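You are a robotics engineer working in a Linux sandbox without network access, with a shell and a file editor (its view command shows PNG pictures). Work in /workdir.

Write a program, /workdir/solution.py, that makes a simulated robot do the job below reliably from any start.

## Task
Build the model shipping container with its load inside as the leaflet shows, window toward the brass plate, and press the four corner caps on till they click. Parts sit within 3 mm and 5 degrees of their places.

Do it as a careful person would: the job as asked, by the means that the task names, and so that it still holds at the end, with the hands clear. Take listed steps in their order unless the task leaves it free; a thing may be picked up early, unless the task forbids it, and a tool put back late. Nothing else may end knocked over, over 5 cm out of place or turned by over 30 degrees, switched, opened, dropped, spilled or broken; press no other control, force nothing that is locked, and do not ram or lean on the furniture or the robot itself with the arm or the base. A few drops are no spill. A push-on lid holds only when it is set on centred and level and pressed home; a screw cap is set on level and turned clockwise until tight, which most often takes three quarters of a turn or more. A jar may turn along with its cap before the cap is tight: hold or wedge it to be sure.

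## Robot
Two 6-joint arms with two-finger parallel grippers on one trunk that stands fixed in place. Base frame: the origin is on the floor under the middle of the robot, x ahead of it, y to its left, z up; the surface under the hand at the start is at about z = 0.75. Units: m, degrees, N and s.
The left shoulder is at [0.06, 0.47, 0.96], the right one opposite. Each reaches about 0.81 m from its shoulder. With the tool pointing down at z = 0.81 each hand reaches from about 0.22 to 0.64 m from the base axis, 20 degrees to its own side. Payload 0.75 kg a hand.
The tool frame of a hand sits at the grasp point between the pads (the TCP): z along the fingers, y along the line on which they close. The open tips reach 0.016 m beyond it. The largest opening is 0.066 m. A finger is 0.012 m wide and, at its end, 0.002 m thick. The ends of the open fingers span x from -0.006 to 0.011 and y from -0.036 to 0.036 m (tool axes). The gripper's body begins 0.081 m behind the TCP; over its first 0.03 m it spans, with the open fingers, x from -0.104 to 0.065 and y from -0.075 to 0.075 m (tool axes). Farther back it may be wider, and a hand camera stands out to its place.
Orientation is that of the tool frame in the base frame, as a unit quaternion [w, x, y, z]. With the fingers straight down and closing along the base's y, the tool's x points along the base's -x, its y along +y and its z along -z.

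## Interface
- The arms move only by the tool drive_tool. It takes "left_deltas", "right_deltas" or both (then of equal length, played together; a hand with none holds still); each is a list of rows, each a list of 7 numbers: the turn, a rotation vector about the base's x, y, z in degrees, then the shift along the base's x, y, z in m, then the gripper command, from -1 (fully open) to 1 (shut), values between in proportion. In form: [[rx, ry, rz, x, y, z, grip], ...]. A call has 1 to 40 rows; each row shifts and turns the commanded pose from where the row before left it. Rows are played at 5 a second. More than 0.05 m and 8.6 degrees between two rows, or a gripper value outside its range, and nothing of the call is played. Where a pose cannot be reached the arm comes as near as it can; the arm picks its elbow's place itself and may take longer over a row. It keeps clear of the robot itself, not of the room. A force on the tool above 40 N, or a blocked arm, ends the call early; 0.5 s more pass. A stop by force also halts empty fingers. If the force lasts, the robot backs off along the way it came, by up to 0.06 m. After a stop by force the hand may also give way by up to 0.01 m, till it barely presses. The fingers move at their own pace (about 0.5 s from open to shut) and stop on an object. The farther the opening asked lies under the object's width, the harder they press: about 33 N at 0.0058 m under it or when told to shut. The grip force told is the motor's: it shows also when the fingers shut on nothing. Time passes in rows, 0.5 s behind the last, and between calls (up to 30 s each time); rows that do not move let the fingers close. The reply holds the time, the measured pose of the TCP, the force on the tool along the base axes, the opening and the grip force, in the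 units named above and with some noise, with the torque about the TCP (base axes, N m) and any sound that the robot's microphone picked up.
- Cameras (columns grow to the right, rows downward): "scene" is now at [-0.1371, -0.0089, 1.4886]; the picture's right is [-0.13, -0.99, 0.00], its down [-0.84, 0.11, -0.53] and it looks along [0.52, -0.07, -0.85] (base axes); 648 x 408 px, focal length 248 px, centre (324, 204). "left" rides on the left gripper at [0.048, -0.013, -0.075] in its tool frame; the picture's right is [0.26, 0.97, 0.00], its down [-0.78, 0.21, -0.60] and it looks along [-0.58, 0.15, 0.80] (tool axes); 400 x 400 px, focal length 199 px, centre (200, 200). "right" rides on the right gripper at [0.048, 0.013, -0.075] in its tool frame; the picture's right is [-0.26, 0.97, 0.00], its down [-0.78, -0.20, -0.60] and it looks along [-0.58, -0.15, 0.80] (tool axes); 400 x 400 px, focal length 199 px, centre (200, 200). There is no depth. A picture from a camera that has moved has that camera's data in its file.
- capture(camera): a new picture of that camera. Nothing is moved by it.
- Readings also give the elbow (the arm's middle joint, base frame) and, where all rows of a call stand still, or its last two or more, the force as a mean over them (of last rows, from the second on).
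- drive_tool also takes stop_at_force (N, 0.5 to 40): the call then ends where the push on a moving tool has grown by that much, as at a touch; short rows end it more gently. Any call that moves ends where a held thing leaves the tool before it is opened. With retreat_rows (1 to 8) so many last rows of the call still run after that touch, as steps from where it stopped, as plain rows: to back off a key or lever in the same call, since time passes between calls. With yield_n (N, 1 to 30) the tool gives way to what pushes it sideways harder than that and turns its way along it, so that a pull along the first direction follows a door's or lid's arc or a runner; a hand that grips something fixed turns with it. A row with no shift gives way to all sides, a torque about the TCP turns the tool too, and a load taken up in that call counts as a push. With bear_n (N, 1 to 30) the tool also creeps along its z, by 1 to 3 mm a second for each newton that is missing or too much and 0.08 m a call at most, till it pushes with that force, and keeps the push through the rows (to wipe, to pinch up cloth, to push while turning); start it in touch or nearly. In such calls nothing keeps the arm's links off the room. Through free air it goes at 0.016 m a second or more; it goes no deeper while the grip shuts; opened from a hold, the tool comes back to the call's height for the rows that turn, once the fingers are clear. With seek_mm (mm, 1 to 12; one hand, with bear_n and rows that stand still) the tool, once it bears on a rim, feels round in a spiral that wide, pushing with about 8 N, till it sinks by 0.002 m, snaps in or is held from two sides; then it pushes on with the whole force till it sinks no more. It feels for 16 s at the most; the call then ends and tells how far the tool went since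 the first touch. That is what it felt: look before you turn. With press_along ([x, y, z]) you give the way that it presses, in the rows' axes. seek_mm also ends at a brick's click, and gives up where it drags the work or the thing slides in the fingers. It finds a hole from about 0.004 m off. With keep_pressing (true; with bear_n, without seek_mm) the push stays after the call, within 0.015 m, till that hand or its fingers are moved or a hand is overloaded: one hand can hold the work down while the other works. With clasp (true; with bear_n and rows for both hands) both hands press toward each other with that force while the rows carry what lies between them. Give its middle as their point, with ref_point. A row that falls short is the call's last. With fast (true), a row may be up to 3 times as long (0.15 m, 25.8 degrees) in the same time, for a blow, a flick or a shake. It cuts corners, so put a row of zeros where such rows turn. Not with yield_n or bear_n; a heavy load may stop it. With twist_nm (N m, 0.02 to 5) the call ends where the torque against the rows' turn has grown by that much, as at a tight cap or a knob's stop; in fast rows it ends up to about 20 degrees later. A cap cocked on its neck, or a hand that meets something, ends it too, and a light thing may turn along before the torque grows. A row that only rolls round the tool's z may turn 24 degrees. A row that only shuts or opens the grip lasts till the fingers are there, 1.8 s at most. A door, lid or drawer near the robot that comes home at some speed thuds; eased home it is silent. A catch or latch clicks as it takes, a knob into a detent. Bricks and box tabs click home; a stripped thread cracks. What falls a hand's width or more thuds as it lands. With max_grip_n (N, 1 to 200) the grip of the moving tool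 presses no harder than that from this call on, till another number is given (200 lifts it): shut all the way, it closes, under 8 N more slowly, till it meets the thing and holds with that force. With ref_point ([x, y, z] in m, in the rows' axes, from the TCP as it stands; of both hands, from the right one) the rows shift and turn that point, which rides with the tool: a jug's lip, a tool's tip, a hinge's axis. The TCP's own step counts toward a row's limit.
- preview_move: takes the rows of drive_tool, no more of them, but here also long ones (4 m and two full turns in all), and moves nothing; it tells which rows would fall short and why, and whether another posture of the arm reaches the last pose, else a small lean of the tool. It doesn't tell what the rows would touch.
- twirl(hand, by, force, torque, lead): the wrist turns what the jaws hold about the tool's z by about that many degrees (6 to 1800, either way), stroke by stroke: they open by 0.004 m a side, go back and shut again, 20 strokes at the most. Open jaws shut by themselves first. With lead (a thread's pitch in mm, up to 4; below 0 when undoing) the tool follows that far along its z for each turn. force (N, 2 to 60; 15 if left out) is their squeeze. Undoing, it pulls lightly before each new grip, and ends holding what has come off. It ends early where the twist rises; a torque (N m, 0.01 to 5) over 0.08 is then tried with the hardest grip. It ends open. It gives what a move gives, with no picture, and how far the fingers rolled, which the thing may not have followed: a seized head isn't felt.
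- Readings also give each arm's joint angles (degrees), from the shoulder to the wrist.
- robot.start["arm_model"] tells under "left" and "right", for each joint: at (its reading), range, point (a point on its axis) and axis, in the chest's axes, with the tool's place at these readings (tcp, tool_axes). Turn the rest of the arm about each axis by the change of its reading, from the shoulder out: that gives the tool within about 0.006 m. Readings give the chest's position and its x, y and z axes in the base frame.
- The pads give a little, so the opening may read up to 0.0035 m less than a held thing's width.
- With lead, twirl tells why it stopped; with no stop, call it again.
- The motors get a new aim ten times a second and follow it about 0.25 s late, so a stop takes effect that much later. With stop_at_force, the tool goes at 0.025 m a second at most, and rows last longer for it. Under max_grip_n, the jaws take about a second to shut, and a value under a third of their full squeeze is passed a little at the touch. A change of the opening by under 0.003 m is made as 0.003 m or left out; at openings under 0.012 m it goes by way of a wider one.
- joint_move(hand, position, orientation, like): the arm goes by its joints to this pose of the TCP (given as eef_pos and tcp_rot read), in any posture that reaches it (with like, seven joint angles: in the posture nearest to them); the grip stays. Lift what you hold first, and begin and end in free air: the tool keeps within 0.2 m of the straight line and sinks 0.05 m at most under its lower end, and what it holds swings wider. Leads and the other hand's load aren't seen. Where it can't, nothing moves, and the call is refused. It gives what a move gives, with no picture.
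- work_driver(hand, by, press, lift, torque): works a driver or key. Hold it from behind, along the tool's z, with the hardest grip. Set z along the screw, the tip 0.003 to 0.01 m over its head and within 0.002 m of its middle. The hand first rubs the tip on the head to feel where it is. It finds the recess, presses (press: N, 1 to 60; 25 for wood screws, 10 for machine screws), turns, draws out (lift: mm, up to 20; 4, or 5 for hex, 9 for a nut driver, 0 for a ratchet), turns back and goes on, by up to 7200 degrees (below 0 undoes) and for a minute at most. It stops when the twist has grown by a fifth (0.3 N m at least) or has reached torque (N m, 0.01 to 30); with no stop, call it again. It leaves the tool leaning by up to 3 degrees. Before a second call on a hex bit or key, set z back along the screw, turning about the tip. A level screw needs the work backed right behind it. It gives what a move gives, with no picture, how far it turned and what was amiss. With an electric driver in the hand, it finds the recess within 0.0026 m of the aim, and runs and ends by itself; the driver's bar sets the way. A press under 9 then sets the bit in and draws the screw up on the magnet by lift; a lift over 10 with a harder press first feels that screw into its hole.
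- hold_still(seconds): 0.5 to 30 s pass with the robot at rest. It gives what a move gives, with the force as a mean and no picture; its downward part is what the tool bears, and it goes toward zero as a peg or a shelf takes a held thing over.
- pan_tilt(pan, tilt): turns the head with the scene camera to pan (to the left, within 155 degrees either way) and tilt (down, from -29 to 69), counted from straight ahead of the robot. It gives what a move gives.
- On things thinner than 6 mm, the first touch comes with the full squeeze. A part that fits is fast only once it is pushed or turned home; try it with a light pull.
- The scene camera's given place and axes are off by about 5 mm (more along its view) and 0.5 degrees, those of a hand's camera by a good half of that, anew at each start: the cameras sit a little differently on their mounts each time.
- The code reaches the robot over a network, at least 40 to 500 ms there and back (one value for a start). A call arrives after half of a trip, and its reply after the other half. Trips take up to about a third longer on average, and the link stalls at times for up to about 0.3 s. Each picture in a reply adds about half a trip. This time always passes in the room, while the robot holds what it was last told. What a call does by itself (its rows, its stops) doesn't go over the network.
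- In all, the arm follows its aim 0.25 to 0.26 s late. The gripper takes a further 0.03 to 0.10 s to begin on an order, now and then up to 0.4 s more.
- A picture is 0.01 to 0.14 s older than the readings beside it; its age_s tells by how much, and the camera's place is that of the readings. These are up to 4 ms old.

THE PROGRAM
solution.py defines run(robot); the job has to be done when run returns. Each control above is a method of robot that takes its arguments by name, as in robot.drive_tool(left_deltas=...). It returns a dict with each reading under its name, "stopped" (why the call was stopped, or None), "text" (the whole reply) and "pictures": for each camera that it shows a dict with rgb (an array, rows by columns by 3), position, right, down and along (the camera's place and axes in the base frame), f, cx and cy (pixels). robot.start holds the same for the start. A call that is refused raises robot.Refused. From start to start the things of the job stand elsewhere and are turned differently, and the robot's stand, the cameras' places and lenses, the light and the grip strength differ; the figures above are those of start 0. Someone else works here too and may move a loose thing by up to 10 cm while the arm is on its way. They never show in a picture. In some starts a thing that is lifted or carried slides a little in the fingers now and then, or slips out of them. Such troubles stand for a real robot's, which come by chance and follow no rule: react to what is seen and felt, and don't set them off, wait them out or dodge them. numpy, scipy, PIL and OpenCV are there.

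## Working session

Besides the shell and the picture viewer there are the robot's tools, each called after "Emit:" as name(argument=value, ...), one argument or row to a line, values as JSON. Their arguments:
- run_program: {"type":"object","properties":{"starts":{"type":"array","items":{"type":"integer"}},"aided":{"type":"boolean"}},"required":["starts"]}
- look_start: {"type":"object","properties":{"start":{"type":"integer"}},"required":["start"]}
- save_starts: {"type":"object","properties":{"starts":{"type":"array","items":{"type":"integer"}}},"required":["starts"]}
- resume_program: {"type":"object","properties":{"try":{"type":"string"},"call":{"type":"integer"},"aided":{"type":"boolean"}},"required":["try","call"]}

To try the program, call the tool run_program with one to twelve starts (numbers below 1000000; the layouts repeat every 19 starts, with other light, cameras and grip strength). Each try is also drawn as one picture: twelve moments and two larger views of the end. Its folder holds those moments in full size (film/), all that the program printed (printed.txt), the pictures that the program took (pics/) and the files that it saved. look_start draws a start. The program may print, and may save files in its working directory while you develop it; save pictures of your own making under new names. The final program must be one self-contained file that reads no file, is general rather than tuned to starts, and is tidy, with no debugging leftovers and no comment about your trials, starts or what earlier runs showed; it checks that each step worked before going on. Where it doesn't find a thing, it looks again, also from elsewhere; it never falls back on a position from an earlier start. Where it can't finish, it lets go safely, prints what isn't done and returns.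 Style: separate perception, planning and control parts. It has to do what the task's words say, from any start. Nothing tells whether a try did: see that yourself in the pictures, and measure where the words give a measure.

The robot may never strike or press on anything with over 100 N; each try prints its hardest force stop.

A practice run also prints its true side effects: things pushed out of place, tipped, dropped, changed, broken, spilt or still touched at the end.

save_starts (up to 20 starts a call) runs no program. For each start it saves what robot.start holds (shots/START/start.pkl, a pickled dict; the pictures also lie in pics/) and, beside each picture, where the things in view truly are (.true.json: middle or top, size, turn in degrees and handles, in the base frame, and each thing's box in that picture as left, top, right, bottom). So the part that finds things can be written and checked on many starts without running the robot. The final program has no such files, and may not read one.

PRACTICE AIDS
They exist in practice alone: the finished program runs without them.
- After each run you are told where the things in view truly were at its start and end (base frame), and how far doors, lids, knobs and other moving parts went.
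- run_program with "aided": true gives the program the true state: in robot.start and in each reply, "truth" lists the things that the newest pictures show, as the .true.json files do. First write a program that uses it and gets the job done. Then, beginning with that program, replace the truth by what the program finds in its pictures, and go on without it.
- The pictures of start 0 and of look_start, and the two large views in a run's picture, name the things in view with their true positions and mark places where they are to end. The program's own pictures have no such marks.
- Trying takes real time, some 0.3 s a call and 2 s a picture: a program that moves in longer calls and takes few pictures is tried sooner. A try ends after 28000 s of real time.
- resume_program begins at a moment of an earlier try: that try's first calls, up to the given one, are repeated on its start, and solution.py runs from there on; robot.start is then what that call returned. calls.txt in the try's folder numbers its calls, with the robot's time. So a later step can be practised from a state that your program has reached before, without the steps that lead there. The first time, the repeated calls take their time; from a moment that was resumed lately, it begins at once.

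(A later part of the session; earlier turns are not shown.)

```bash
cd /workdir && ls && wc -l src/*.py && cat build.sh simbatch.sh dev_tail.py
```

```text
a1.py
a2.py
a3.py
a4.py
a5.py
a6.py
a7.py
b1.py
b2.py
b3.py
b4.py
build.sh
c1.py
c2.py
c3.py
c4.py
c5.py
c6.py
c7.py
c8.py
c9.py
cal.py
d1.py
d2.py
d3.py
d4.py
d5.py
d6.py
d7.py
d8.py
dev_tail.py
e20.py
e21.py
ed.py
explib.py
f1.py
f2.py
f3.py
f4.py
f5.py
f6.py
fin.py
fit0.py
fnd.py
g1.py
g2.py
g3.py
g4.py
lib.py
lint.py
mkworlds.py
off.py
pics
plot.py
r1.py
rp.py
runs
sh.py
shots
sim.py
simbatch.sh
simdbg.py
solution.py
src
src_017
src_018
start0
sv.py
sv2.py
tmp
tools.py
tr.py
ts.py
   125 src/00_head.py
   164 src/10_shape.py
    80 src/20_kit.py
    95 src/30_arm.py
   241 src/40_belief.py
   226 src/50_picture.py
    97 src/55_search.py
   146 src/60_sight.py
   230 src/65_find.py
   172 src/70_space.py
   220 src/75_grasp.py
   207 src/78_slide.py
   220 src/80_move.py
   312 src/85_scout.py
   327 src/90_fit.py
   157 src/95_job.py
  3019 total
#!/bin/bash
# build.sh        -> lib.py (for offline work);  build.sh dev -> solution.py with recorder;  build.sh final -> clean solution.py
cd /workdir; cat src/[0-9]*.py > lib.py
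if [ "$1" = dev ]; then cat lib.py dev_tail.py > solution.py; fi
if [ "$1" = final ]; then cp lib.py solution.py; fi
#!/bin/bash
# simbatch.sh out "slip slide move" seed layouts...
cd /workdir; out=$1; p=$2; seed=$3; shift 3; cp solution.py tmp/sol_$out.py; : > tmp/$out.txt
printf "%s\n" "$@" | SOL=/workdir/tmp/sol_$out.py xargs -P ${PAR:-2} -I{} sh -c "nice python3 sim.py {} $seed $p > tmp/$out.{}.part 2>&1; cat tmp/$out.{}.part >> tmp/$out.txt; rm tmp/$out.{}.part"


# ---------------------------------------------------------------- development recorder (not in the final program)
import os, pickle, time, sys, traceback, types
cv2.setNumThreads(1)
RESUME = None
STOP_AFTER = None
DEV = types.SimpleNamespace(calls=0, pics=0, clock=0.0, log=None, stream=None, snaps=0, job=None, draw=True)
_G = globals()


def _fmt(v):
    if isinstance(v, np.ndarray):
        return np.array2string(v, precision=3 if np.abs(v).max(initial=0) < 0.8 else 2, suppress_small=True, max_line_width=300).replace('\n', '')
    if isinstance(v, (float, np.floating)):
        return '%.3f' % v
    return str(v)


def note(*items):
    if DEV.log:
        DEV.log.write('c%d p%d t%.0f  ' % (DEV.calls, DEV.pics, DEV.clock) + ' '.join(map(_fmt, items)) + '\n'); DEV.log.flush()


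_print = print
def print(*a):
    note('PRINT', *a); _print('c%d' % DEV.calls, *a)


def _named():
    out = {}
    for n, v in _G.items():
        if isinstance(v, (Kind, Shape, Fixture)) or (isinstance(v, type) and v.__module__ == Kind.__module__):
            out[n] = v
        if isinstance(v, Kind):
            for a in ('shape', 'solid', 'rack'):
                if hasattr(v, a): out[n + '.' + a] = getattr(v, a)
    return out


def dump(obj, path):
    ids = {id(v): n for n, v in _named().items()}
    class P(pickle.Pickler):
        def persistent_id(self, o):
            if isinstance(o, Recorder): return 'ROBOT'
            return ids.get(id(o))
    with open(path, 'wb') as f: P(f).dump(obj)


def undump(path, robot=None):
    names = dict(_named(), ROBOT=robot)
    class U(pickle.Unpickler):
        def persistent_load(self, n): return names[n]
    return U(open(path, 'rb')).load()


class Recorder:
    def __init__(self, robot):
        self.robot, self.Refused, self.start = robot, robot.Refused, robot.start
    def __getattr__(self, control):
        def call(**kw):
            DEV.calls += 1
            try: r = getattr(self.robot, control)(**kw)
            except self.Refused as e:
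                note('REFUSED', control, str(e)[:300]); raise
            DEV.clock = r.get('clock', DEV.clock)
            slim = {k: v for k, v in r.items() if k not in ('pictures', 'truth')}
            slim['pictures'] = {n: dict(p, rgb=cv2.imencode('.png', np.asarray(p['rgb'], np.uint8))[1]) for n, p in (r.get('pictures') or {}).items()}
            DEV.pics += len(slim['pictures'])
            if DEV.stream: pickle.dump((DEV.calls, control, kw, slim, r.get('truth')), DEV.stream); DEV.stream.flush()
            odd = [l for l in r['text'].splitlines() if not l.startswith(('left_', 'right_', 'clock', 'chest', 'head')) and control != 'capture']
            odd = [l for l in odd if 'joints allow' not in l and 'stops so far' not in l]
            odd = [l for l in odd if l not in DEV.__dict__.setdefault('seen', {}) or any(w in l.lower() for w in ('click', 'thud', 'sound', 'stop', 'heard'))]
            for l in odd: DEV.seen[l] = 1
            if odd or r.get('stopped'): note('REPLY', control, r.get('stopped'), ' | '.join(odd)[:400])
            return r
        return call


def overlay(pic, traces, k=2):
    im = cv2.resize((255 * (pic.rgb / 255.) ** .7).astype(np.uint8), None, fx=k, fy=k, interpolation=cv2.INTER_CUBIC)
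    for t in traces:
        t.locate()
        ok = np.abs(t.offsets) < .8 if hasattr(t, 'offsets') else np.ones(len(t.points), bool)
        for (x, y), o in zip((t.pixels + .5) * k - .5, ok):
            cv2.circle(im, (int(x * 16 + .5), int(y * 16 + .5)), 14, (255, 0, 255) if o and t.fit > .45 else (255, 0, 0) if t.fit > .45 else (255, 255, 0), -1, cv2.LINE_AA, 4)
    return im


_observe, _picture = Sight.observe, Sight.picture
def picture(self, data, hand=None):
    p = _picture(self, data, hand); p.number = DEV.pics; p.drawn = {}
    return p
def observe(self, pic, things=None):
    done = _observe(self, pic, things)
    if getattr(pic, 'number', -9) >= DEV.pics - 1:
        note('  saw', pic.hand.name[0] if pic.hand else 's', ' '.join('%s%s:%.2f/%d' % (t.kind.name[:5], '*' if isinstance(t.parent, Hand) else '', tr.fit, len(tr.points)) for t, tr in done.items() if len(done) < 3 or tr.fit < .6 or t.kind is PLINTH or t.parent), len(done))
        pic.drawn.update(done)
        if DEV.draw:
            os.makedirs('ov', exist_ok=True)
            cv2.imwrite('ov/%03d.jpg' % pic.number, overlay(pic, [tr for t, tr in pic.drawn.items() if t in self.belief.things])[..., ::-1], [1, 88])
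    return done
Sight.observe, Sight.picture = observe, picture


def snapshot(job):
    os.makedirs('snap', exist_ok=True)
    dump((job, DEV.calls, DEV.pics, RANDOM.bit_generator.state), 'snap/%04d.pkl' % DEV.calls)
    __import__('ctypes').CDLL('libc.so.6').malloc_trim(0)
    note('SNAP', DEV.calls, 'cpu', time.process_time())


_fill, _prepare = Job.fill, Job.prepare
def fill(self, seat):
    snapshot(self); note('=== FILL', seat.kind.name, seat.local[:3, 3], 'plinth', state_of(seat.plinth)[0])
    if STOP_AFTER is not None and sum(bool(s.part) for st in self.steps for s in st) >= STOP_AFTER: raise Trouble('dev stop')
    _fill(self, seat)
def prepare(self):
    _prepare(self)
    for h in self.belief.hands.values():
        note('calib', h.name, h.parent.errors[:6] / DEG, h.parent.errors[6:] / MM, 'mount', twist_between(CAMERA_MOUNT[h.name], h.camera.local) / spread(1, 1, 1, 1), 'sd', np.sqrt(np.diag(self.belief.cov)[h.camera.slot]) / spread(1, 1, 1, 1))
Job.fill, Job.prepare = fill, prepare


def run(robot):
    DEV.log, DEV.stream = open('log.txt', 'w'), open('stream.pkl', 'wb')
    robot = Recorder(robot)
    pickle.dump((0, 'start', {}, {k: v for k, v in robot.start.items()}, None), DEV.stream)
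    try:
        if RESUME:
            job, DEV.calls, DEV.pics, RANDOM.bit_generator.state = undump(RESUME, robot)
        else:
            job = Job(robot)
        DEV.job = job
        try:
            if not RESUME: job.prepare()
            job.build()
        except Trouble as trouble:
            print(f"Giving up: {trouble}.")
        job.finish()
    except Exception:
        print(traceback.format_exc()[-1500:])
    _print('calls', DEV.calls, 'pics', DEV.pics, 'clock', DEV.clock, 'cpu %.0f' % time.process_time())
```

```bash
cd /workdir && cat src/00_head.py src/10_shape.py src/20_kit.py src/30_arm.py
```

```text
"""Builds the model shipping container of the leaflet with two arms.

The file has five parts: geometry (poses, the kit, the arms), perception (pictures, a filter that
calibrates the arms and follows every part, the search for parts), planning (free space, grasps,
paths, where to slide the plinth), control (moves, grips, insertions) and the job itself.
Lengths are in metres and angles in radians unless a name says otherwise.
"""
import contextlib
import functools
import itertools

import cv2
import numpy as np
from scipy.linalg import block_diag
from scipy.optimize import linear_sum_assignment
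from scipy.spatial import ConvexHull, cKDTree
from scipy.spatial.transform import Rotation

MM = 1e-3
DEG = np.pi / 180
X, Y, Z = np.eye(3)


class Trouble(Exception):
    """A step did not work out."""


class Moved(Trouble):
    """The model is not where it was."""


def note(*items):
    pass


# ======================================================================================
# Geometry: poses
# ======================================================================================

def norm(v, axis=None):
    return np.linalg.norm(v, axis=axis)


def unit(v):
    return np.asarray(v, float) / max(norm(v), 1e-12)


def rot(vector):
    return cv2.Rodrigues(np.asarray(vector, float))[0]


def rot_vector(matrix):
    return Rotation.from_matrix(matrix[:3, :3]).as_rotvec()


def pose(position=(0, 0, 0), matrix=None):
    result = np.eye(4)
    result[:3, 3] = position
    if matrix is not None:
        result[:3, :3] = matrix
    return result


def turn(vector):
    return pose(matrix=rot(vector))


def flat_pose(x, y, z, yaw):
    return pose((x, y, z), rot(Z * yaw))


def shifted(frame, shift):
    """The frame moved by a shift given in the base frame."""
    return pose(frame[:3, 3] + shift, frame[:3, :3])


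def inverse(frame):
    return pose(-frame[:3, :3].T @ frame[:3, 3], frame[:3, :3].T)


def apply(frame, points):
    return points @ frame[:3, :3].T + frame[:3, 3]


def yaw_of(frame):
    return np.arctan2(frame[1, 0], frame[0, 0])


def tilt_of(frame):
    return np.arccos(np.clip(frame[2, 2], -1, 1))


def nudge(frame, twist):
    """The frame after a small turn and shift along its own axes."""
    return frame @ pose(twist[3:], rot(twist[:3]))


def twist_between(first, second):
    step = inverse(first) @ second
    return np.r_[rot_vector(step), step[:3, 3]]


def blend(first, second, share):
    return nudge(first, twist_between(first, second) * share)


def adjoint(frame):
    """Maps a twist along the frame's own axes to one in the base frame."""
    x, y, z = frame[:3, 3]
    result = np.zeros((6, 6))
    result[:3, :3] = result[3:, 3:] = frame[:3, :3]
    result[3:, :3] = np.array([[0, -z, y], [z, 0, -x], [-y, x, 0]]) @ frame[:3, :3]
    return result


def turn_onto(source, target):
    """The shortest rotation that takes one direction to another."""
    axis = np.cross(source, target)
    return rot(unit(axis) * np.arctan2(norm(axis), np.dot(source, target)))


def levelled(frame):
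    """The rotation nearest to the frame's in which one of its axes stands upright."""
    upward = frame[:3, np.abs(frame[2, :3]).argmax()]
    return (turn_onto(upward * np.sign(upward[2]), Z) @ frame[:3, :3]).round(9)


# ======================================================================================
# Geometry: shapes
# ======================================================================================

def block(half_x, half_y, low, high, x=0, y=0):
    """A box in millimetres."""
    return x - half_x, x + half_x, y - half_y, y + half_y, low, high, 1


def hollow(*measures):
    """A box that is cut out of what came before."""
    return block(*measures)[:6] + (0,)


class Shape:
    """A solid of boxes and upright cylinders, with points along the edges that a camera sees.

    Each row of `marks` holds a point, its edge's direction and the normals of the two faces there.
    """

    STEP = 1.5 * MM
    PIECE = 40 * MM

    def __init__(self, blocks=(), cylinders=(), holes=()):
        self.cylinders = np.array(cylinders, float).reshape(-1, 5) * MM
        self.boxes, chains = np.zeros((0, 2, 3)), []
        if len(blocks):
            grid, cells = self._cells(np.array(blocks, float))
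            self.boxes = self._boxes(grid, cells) * MM
            chains = [self._line(*crease) for crease in self._creases(grid, cells)]
        for x, y, radius, low, high in self.cylinders:
            chains += [self._ring(x, y, radius, low, -Z), self._ring(x, y, radius, high, Z)]
        for x, y, radius, z in np.array(holes, float).reshape(-1, 4) * MM:
            chains.append(self._ring(x, y, radius, z, Z if z > 0 else -Z))
        self.marks = np.vstack(chains)
        self.order = np.concatenate([np.arange(len(chain)) - len(chain) // 2 for chain in chains])
        pieces, first = [], 0
        for chain in chains:
            count = 4 if np.ptp(chain[:, 1], axis=0).any() else int(np.ceil(len(chain) * self.STEP / self.PIECE))
            pieces.append(first + np.arange(len(chain)) * count // len(chain))
            first += count
        self.pieces = np.concatenate(pieces)
        self.low, self.high = self.marks[:, 0].min(0), self.marks[:, 0].max(0)
        self.middle, self.radius = (self.low + self.high) / 2, norm(self.high - self.low) / 2
        self.corners = np.array(list(itertools.product(*zip(self.low, self.high))))

    @staticmethod
    def _cells(blocks):
        grid = [np.unique(blocks[:, 2 * a:2 * a + 2].round(5)) for a in range(3)]
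        cells = np.zeros([len(g) + 1 for g in grid], int)
        for row in blocks:
            spans = [np.searchsorted(grid[a], row[2 * a:2 * a + 2].round(5)) + 1 for a in range(3)]
            cells[tuple(slice(*span) for span in spans)] = row[6]
        return grid, cells

    @staticmethod
    def _boxes(grid, cells):
        left, boxes = cells > 0, []
        for low in np.argwhere(left):
            if left[tuple(low)]:
                high = low + 1
                for axis in (2, 1, 0):
                    step = np.eye(3, dtype=int)[axis]
                    while left[tuple(map(slice, low, high + step))].all():
                        high = high + step
                left[tuple(map(slice, low, high))] = False
                boxes.append([[grid[a][end[a] - 1] for a in range(3)] for end in (low, high)])
        return np.array(boxes)

    @staticmethod
    def _creases(grid, cells):
        """The ends of each outer edge, and the normals of its two faces."""
        for a, b, c in ((0, 1, 2), (1, 2, 0), (2, 0, 1)):
            view = cells.transpose(b, c, a)
            outward = [(np.eye(3)[b] * u, np.eye(3)[c] * v) for u in (1, -1) for v in (1, -1)]
            for i, j in np.ndindex(len(grid[b]), len(grid[c])):
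                around = view[i:i + 2, j:j + 2].reshape(4, -1)
                steps = np.diff((around.sum(0) == 1).astype(int))
                for start, end in zip(np.flatnonzero(steps > 0), np.flatnonzero(steps < 0)):
                    ends = np.zeros((2, 3))
                    ends[:, a], ends[:, b], ends[:, c] = grid[a][[start, end]], grid[b][i], grid[c][j]
                    yield (*(ends * MM), *outward[around[:, start + 1].argmax()])

    def _line(self, start, end, first, second):
        count = max(1, int(norm(end - start) / self.STEP))
        marks = np.tile([start, unit(end - start), first, second], (count, 1, 1))
        marks[:, 0] += (np.arange(count)[:, None] + 0.5) / count * (end - start)
        return marks

    def _ring(self, x, y, radius, z, face):
        angles = np.linspace(0, 2 * np.pi, max(12, int(2 * np.pi * radius / self.STEP)), endpoint=False)
        out = np.c_[np.cos(angles), np.sin(angles), 0 * angles]
        return np.stack([(x, y, z) + radius * out, np.cross(Z, out), out, 0 * out + face], 1)

    def _flank(self, cylinder, angle, spread=0.0):
        x, y, radius, low, high = cylinder
        foot = (x, y, 0) + radius * rot(Z * angle)[:, 0]
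        return self._line(foot + Z * low, foot + Z * high, *[rot(Z * (angle + d))[:, 0] for d in (-spread, spread)])

    def edges(self, eye, stride):
        """Every so many marks and their piece numbers, with the cylinders' outlines as the eye sees them."""
        keep = self.order % stride == 0
        marks, pieces = [self.marks[keep]], [self.pieces[keep]]
        for cylinder in self.cylinders:
            dx, dy = eye[:2] - cylinder[:2]
            if np.hypot(dx, dy) > 1.2 * cylinder[2]:
                for sign in (-1, 1):
                    angle = np.arctan2(dy, dx) + sign * np.arccos(cylinder[2] / np.hypot(dx, dy))
                    marks.append(self._flank(cylinder, angle)[stride // 2::stride])
                    pieces.append(np.full(len(marks[-1]), self.pieces[-1] + len(marks)))
        return np.vstack(marks), np.concatenate(pieces)

    def sketch(self, count):
        """About so many marks for any view, and which of them show only as part of the outline."""
        flanks = [self._flank(cylinder, angle, 18 * DEG)
                  for cylinder in self.cylinders for angle in np.arange(10) * 36 * DEG]
        marks = np.vstack([self.marks] + flanks)
        chosen = np.unique((np.arange(count) + 0.5) * len(marks) // count).astype(int)
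        return marks[chosen], chosen >= len(self.marks)

    def filling(self, count, depth):
        """So many points spread through the solid, at least that deep in it."""
        spread = (np.arange(1, 200 * count)[:, None] * [0.8191725, 0.6710436, 0.5497005]) % 1
        points = self.low + spread * (self.high - self.low)
        return points[self.distance(points) < -depth][:count]

    def hides(self, eye, points, margin=0.0):
        """Whether the solid, grown by the margin, lies between the eye and each point."""
        rays = points - eye
        rays[np.abs(rays) < 1e-12] = 1e-12
        least = 0.05 * MM / norm(rays, 1)[:, None]
        hidden = np.zeros(len(points), bool)
        if len(self.boxes):
            enter, leave = 0.0, 1.0
            for a in range(3):
                first = (self.boxes[:, 0, a] - margin - eye[a]) / rays[:, a:a + 1]
                second = (self.boxes[:, 1, a] + margin - eye[a]) / rays[:, a:a + 1]
                enter = np.maximum(enter, np.minimum(first, second))
                leave = np.minimum(leave, np.maximum(first, second))
            hidden |= (leave - enter > least).any(1)
        for x, y, radius, low, high in self.cylinders:
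            start = eye[:2] - (x, y)
            a, b = (rays[:, :2] ** 2).sum(1), rays[:, :2] @ start
            root = np.sqrt(np.maximum(b * b - a * (start @ start - (radius + margin - 0.02 * MM) ** 2), 0))
            first, second = (low - margin - eye[2]) / rays[:, 2], (high + margin - eye[2]) / rays[:, 2]
            enter = np.maximum(np.maximum((-b - root) / a, np.minimum(first, second)), 0)
            leave = np.minimum(np.minimum((-b + root) / a, np.maximum(first, second)), 1)
            hidden |= leave - enter > least[:, 0]
        return hidden

    def distance(self, points):
        """How far each point is from the solid; below zero inside."""
        result = np.full(len(points), np.inf)
        if len(self.boxes):
            out = np.maximum(self.boxes[:, 0] - points[:, None], points[:, None] - self.boxes[:, 1])
            result = (norm(np.maximum(out, 0), 2) + np.minimum(out.max(2), 0)).min(1)
        for x, y, radius, low, high in self.cylinders:
            side = np.hypot(points[:, 0] - x, points[:, 1] - y) - radius
            end = np.maximum(low - points[:, 2], points[:, 2] - high)
            inside = np.minimum(np.maximum(side, end), 0)
            result = np.minimum(result, np.hypot(np.maximum(side, 0), np.maximum(end, 0)) + inside)
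        return result


# ======================================================================================
# Geometry: the kit. Each origin is the middle of the thing's underside.
# ======================================================================================

TABLE = 0.75
RACK_FLOOR = TABLE + 4 * MM
RODS = [(x, y) for x in (-113, 113) for y in (-43, 43)]
ROD_TOP = 122 * MM


class Kind:
    """One sort of thing: how many there are, their colour and shape, and how they are gripped.

    folds: in how many turns about its axis it looks alike (0 if it is round).
    cue: a colour and a height on the axis where that shows.
    tipped: by how many degrees it may lie tipped over. reversible: whether both ends are alike.
    grip: the height on the axis where the pads take it, and its width there, in millimetres.
    solid: a simpler shape to keep clear of. squeeze: the most force that the fingers may use, in newtons.
    """

    def __init__(self, name, count, colour, folds, shape, grip=(0, 0), cue=None, tipped=(), reversible=False,
                 solid=None, squeeze=200):
        self.name, self.count, self.colour, self.folds, self.shape = name, count, colour, folds, shape
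        self.height, self.solid, self.reversible, self.squeeze = shape.high[2], solid or shape, reversible, squeeze
        self.grip_height, self.width = np.array(grip) * MM
        self.cue = cue or (colour, self.height / 2)
        self.sketches = {count: shape.sketch(count) for count in (60, 200)}
        self.filling, self.bulk = shape.filling(24, 1 * MM), self.solid.filling(24, 1 * MM)
        self.stances = [self.resting(rot(Y * angle * DEG)) for angle in (0, *tipped)]
        ends = [np.eye(4), pose(Z * self.height, rot(Y * np.pi))][:1 + reversible]
        self.turns = np.array([end @ turn(Z * 2 * np.pi * share / (folds or 24))
                               for end in ends for share in range(folds or 24)])

    def resting(self, matrix):
        """The pose with that rotation in which the thing rests on the origin, its middle above it."""
        middle, lowest = matrix @ self.shape.middle, (self.shape.marks[:, 0] @ matrix[2]).min()
        return pose((-middle[0], -middle[1], -lowest if matrix[2, 2] < 1 else 0), matrix)


def panel(name, colour, half_length, frame=None):
    plate = block(half_length, 1.9, 0, 84)
    shape = Shape([plate, hollow(half_length - frame, 1.9, frame, 84 - frame)] if frame else [plate])
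    kind = Kind(name, 1, colour, 2, shape, grip=(72, 3.8), cue=(colour, 80 * MM if frame else 50 * MM),
                solid=Shape([plate]), squeeze=22 if frame else 200)
    kind.rack = Shape([block(0.8 * half_length, 2.7, 8, 20, 0, y) for y in (-5.3, 5.3)])
    return kind


PLINTH = Kind("plinth", 1, "plinth", 2, Shape(
    [block(134.6, 65.5, 0.5, 12.7), block(121.9, 51.9, 12.7, 22.7)]
    + [hollow(25.8, 25.8, 17.7, 22.7, x, 0) for x in (-64, 0, 64)]
    + [block(2.85, 2.85, 22.7, 107.4, x, y) for x, y in RODS],
    [(x, y, 2.8, 107.4, 121.5) for x, y in RODS]), cue=("plinth", 18 * MM))
ROD = Kind("rod", 4, "plinth", 4, Shape([block(2.85, 2.85, 22.7, 107.4)]), grip=(44, 5.7))
BOARD = Kind("board", 2, "wood", 2, Shape([block(150, 130, 0, 12)]))
PALLET = Kind("pallet", 3, "wood", 4, Shape([block(24.9, 24.9, 0, 16), hollow(18.85, 18.85, 11, 16)]),
              grip=(13.5, 49.8), tipped=(90, 180))
BIN = Kind("bin", 2, "green", 4, Shape(
    [block(18, 18, 0, 4.5), block(21.8, 21.8, 4.5, 33), hollow(18.85, 18.85, 29, 33)]),
    grip=(23, 43.6), tipped=(90, 180), squeeze=14)
MARBLE = Kind("marble block", 1, "white", 4, Shape([block(17.8, 17.8, 0, 46)]), grip=(33, 35.6), tipped=(90,),
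              reversible=True)
DRUM = Kind("drum", 1, "red", 0, Shape(cylinders=[(0, 0, 17.6, 0, 48)]), grip=(33, 35.2), tipped=(90,),
            reversible=True)
POST = Kind("post", 4, "blue", 4, Shape(
    [block(8.85, 8.85, 0, 85), hollow(3.4, 3.4, 0, 85)]
    + [hollow(2.6, 2.25, 0, 85, 0, y) for y in (-6.75, 6.75)]
    + [hollow(2.25, 2.6, 0, 85, x, 0) for x in (-6.75, 6.75)]),
    grip=(70, 17.7), tipped=(90,), reversible=True, solid=Shape([block(8.85, 8.85, 0, 85)]))
POST.rack = Shape([block(3, 3, 0, 16)])
SHORT_WALL, LONG_WALL = panel("short wall", "blue", 37.4), panel("long wall", "blue", 107.4)
DOOR, WINDOW = panel("door", "ivory", 37.4), panel("window", "sky", 107.4, frame=9)
ROOF = Kind("roof", 1, "blue", 2, Shape(
    [block(122, 52, 0, 4), block(30, 10, 4, 22)], holes=[(x, y, 3.4, 4) for x, y in RODS]),
    grip=(14, 20), cue=("yellow", 14 * MM))
CAP = Kind("cap", 4, "orange", 0, Shape(cylinders=[(0, 0, 8.35, 0, 13.5)]), grip=(8.7, 16.7), tipped=(90,))
WALLS = (SHORT_WALL, LONG_WALL, DOOR, WINDOW)
PARTS = (ROOF, LONG_WALL, WINDOW, SHORT_WALL, BIN, DRUM, POST, DOOR, MARBLE, CAP, PALLET)


# ======================================================================================
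# Geometry: the arms
# ======================================================================================

SIDES = {"left": 1, "right": -1}
UPPER_ARM, FOREARM, WRIST_TO_TOOL = np.array([0.06, 0, 0.3]), 0.3, 0.2
JOINT_RANGE = np.array([[-60, -60, 30, -150, 15, -170], [100, 67, 165, 150, 122, 170]]) * DEG
CAMERA_MOUNT = {"left": pose((0.0482, -0.0127, -0.0744), rot(np.array([-31.15, -23.95, 72.45]) * DEG)),
                "right": pose((0.0482, 0.0127, -0.0744), rot(np.array([-25.69, -33.38, 100.81]) * DEG))}
WIDEST = 66 * MM
PADS = np.array([3, 0, 10]) * MM
# Sections through a finger along the tool's z: height, span in x and thickness, in millimetres.
FINGER = np.array([(16, -2, 8.5, 2), (-10, -8, 14, 8), (-44, -15, 23, 17), (-56, -17, 31, 20), (-72, -18, 28, 20)])


def about(axis, angles):
    """Rotation matrices about one of the three axes."""
    result = np.zeros(np.shape(angles) + (3, 3))
    b, c = (axis + 1) % 3, (axis + 2) % 3
    result[..., axis, axis] = 1
    result[..., b, b] = result[..., c, c] = np.cos(angles)
    result[..., c, b] = np.sin(angles)
    result[..., b, c] = -np.sin(angles)
    return result


class Chain:
    """The links of one arm, from the shoulder to the tool."""

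    def __init__(self, side):
        self.side = side
        self.shoulder = np.array([0.06, 0.47 * side, 0.96])

    def forward(self, joints):
        """The tool's pose, and a point on each joint's axis with that axis."""
        upper = about(2, -self.side * joints[0]) @ about(1, joints[1])
        fore = upper @ about(1, joints[2] - np.pi / 2)
        bend = fore @ about(0, -self.side * joints[3]) @ about(1, joints[4])
        hand = bend @ about(0, -self.side * joints[5]) @ about(1, np.pi / 2)
        elbow = self.shoulder + upper @ UPPER_ARM
        wrist = elbow + FOREARM * fore[:, 0]
        points = np.array([self.shoulder, self.shoulder, elbow, wrist, wrist, wrist])
        axes = np.array([-self.side * Z, upper[:, 1], upper[:, 1], -self.side * fore[:, 0], bend[:, 1],
                         -self.side * bend[:, 0]])
        return pose(wrist + WRIST_TO_TOOL * hand[:, 2], hand), points, axes

    def tool(self, joints):
        return self.forward(joints)[0]

    def jacobian(self, joints):
        """How each joint turns the tool and shifts the TCP, along the base's axes."""
        tool, points, axes = self.forward(joints)
        return np.c_[axes, np.cross(axes, tool[:3, 3] - points)].T

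    def fit(self, joints, tool):
        """The joint angles that agree best with two rounded readings: of the joints and of the tool's pose."""
        first, weights = self.tool(joints), np.array([1, 1, 1, 17, 17, 17])
        error = np.r_[rot_vector(tool @ inverse(first)), (tool - first)[:3, 3]] * weights
        rows = self.jacobian(joints) * weights[:, None]
        return joints + np.linalg.solve(rows.T @ rows + np.eye(6), rows.T @ error)

    def solve(self, tools):
        """The joint angles for one or many tool poses, with the elbow up; a straight arm if too far."""
        wrist = tools[..., :3, 3] - WRIST_TO_TOOL * tools[..., :3, 2] - self.shoulder
        reach, upper, offset = norm(wrist, -1), norm(UPPER_ARM), np.arctan2(UPPER_ARM[2], UPPER_ARM[0])
        azimuth = np.arctan2(wrist[..., 1], wrist[..., 0])
        lift = np.arccos(np.clip((upper ** 2 + reach ** 2 - FOREARM ** 2) / (2 * upper * reach), -1, 1))
        fold = np.arccos(np.clip((reach ** 2 - upper ** 2 - FOREARM ** 2) / (2 * upper * FOREARM), -1, 1))
        shoulder, elbow = offset - np.arcsin(wrist[..., 2] / reach) - lift, fold + np.pi / 2 - offset
        fore = about(2, azimuth) @ about(1, shoulder + elbow - np.pi / 2)
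        rest = np.swapaxes(fore, -1, -2) @ tools[..., :3, :3] @ about(1, -np.pi / 2)
        return np.stack([-self.side * azimuth, shoulder, elbow,
                         -self.side * np.arctan2(rest[..., 1, 0], -rest[..., 2, 0]),
                         np.arccos(np.clip(rest[..., 0, 0], -1, 1)),
                         -self.side * np.arctan2(rest[..., 0, 1], rest[..., 0, 2])], -1)


def finger_corners(opening):
    """The corners of each of the two fingers, in the tool's frame."""
    corners = np.array([(x, y, z) for z, *span, thickness in FINGER for x in span for y in (0, thickness)]) * MM
    return [(corners + Y * opening / 2) * (1, sign, 1) for sign in (1, -1)]


@functools.lru_cache(maxsize=None)
def gripper_shape(opening):
    """The gripper as the other arm meets and sees it, at an opening in whole millimetres."""
    fingers = [block(half, thickness / 2, low, high, x, sign * (opening + thickness) / 2) for sign in (-1, 1)
               for half, x, thickness, low, high in ((7, 3, 5, 3, 16), (11, 3, 8, -10, 3), (15, 4, 13, -27, -10))]
    body = [block(22, opening / 2 + 19, -70, -27, 5), block(20, 75, -105, -70, 2), block(86, 28, -130, -70, -18)]
    return Shape(fingers + body, [(0, 0, 42, -240, -105)])


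FOREARM_SHAPE = Shape(cylinders=[(0, 0, 38, 0, 330)])
```

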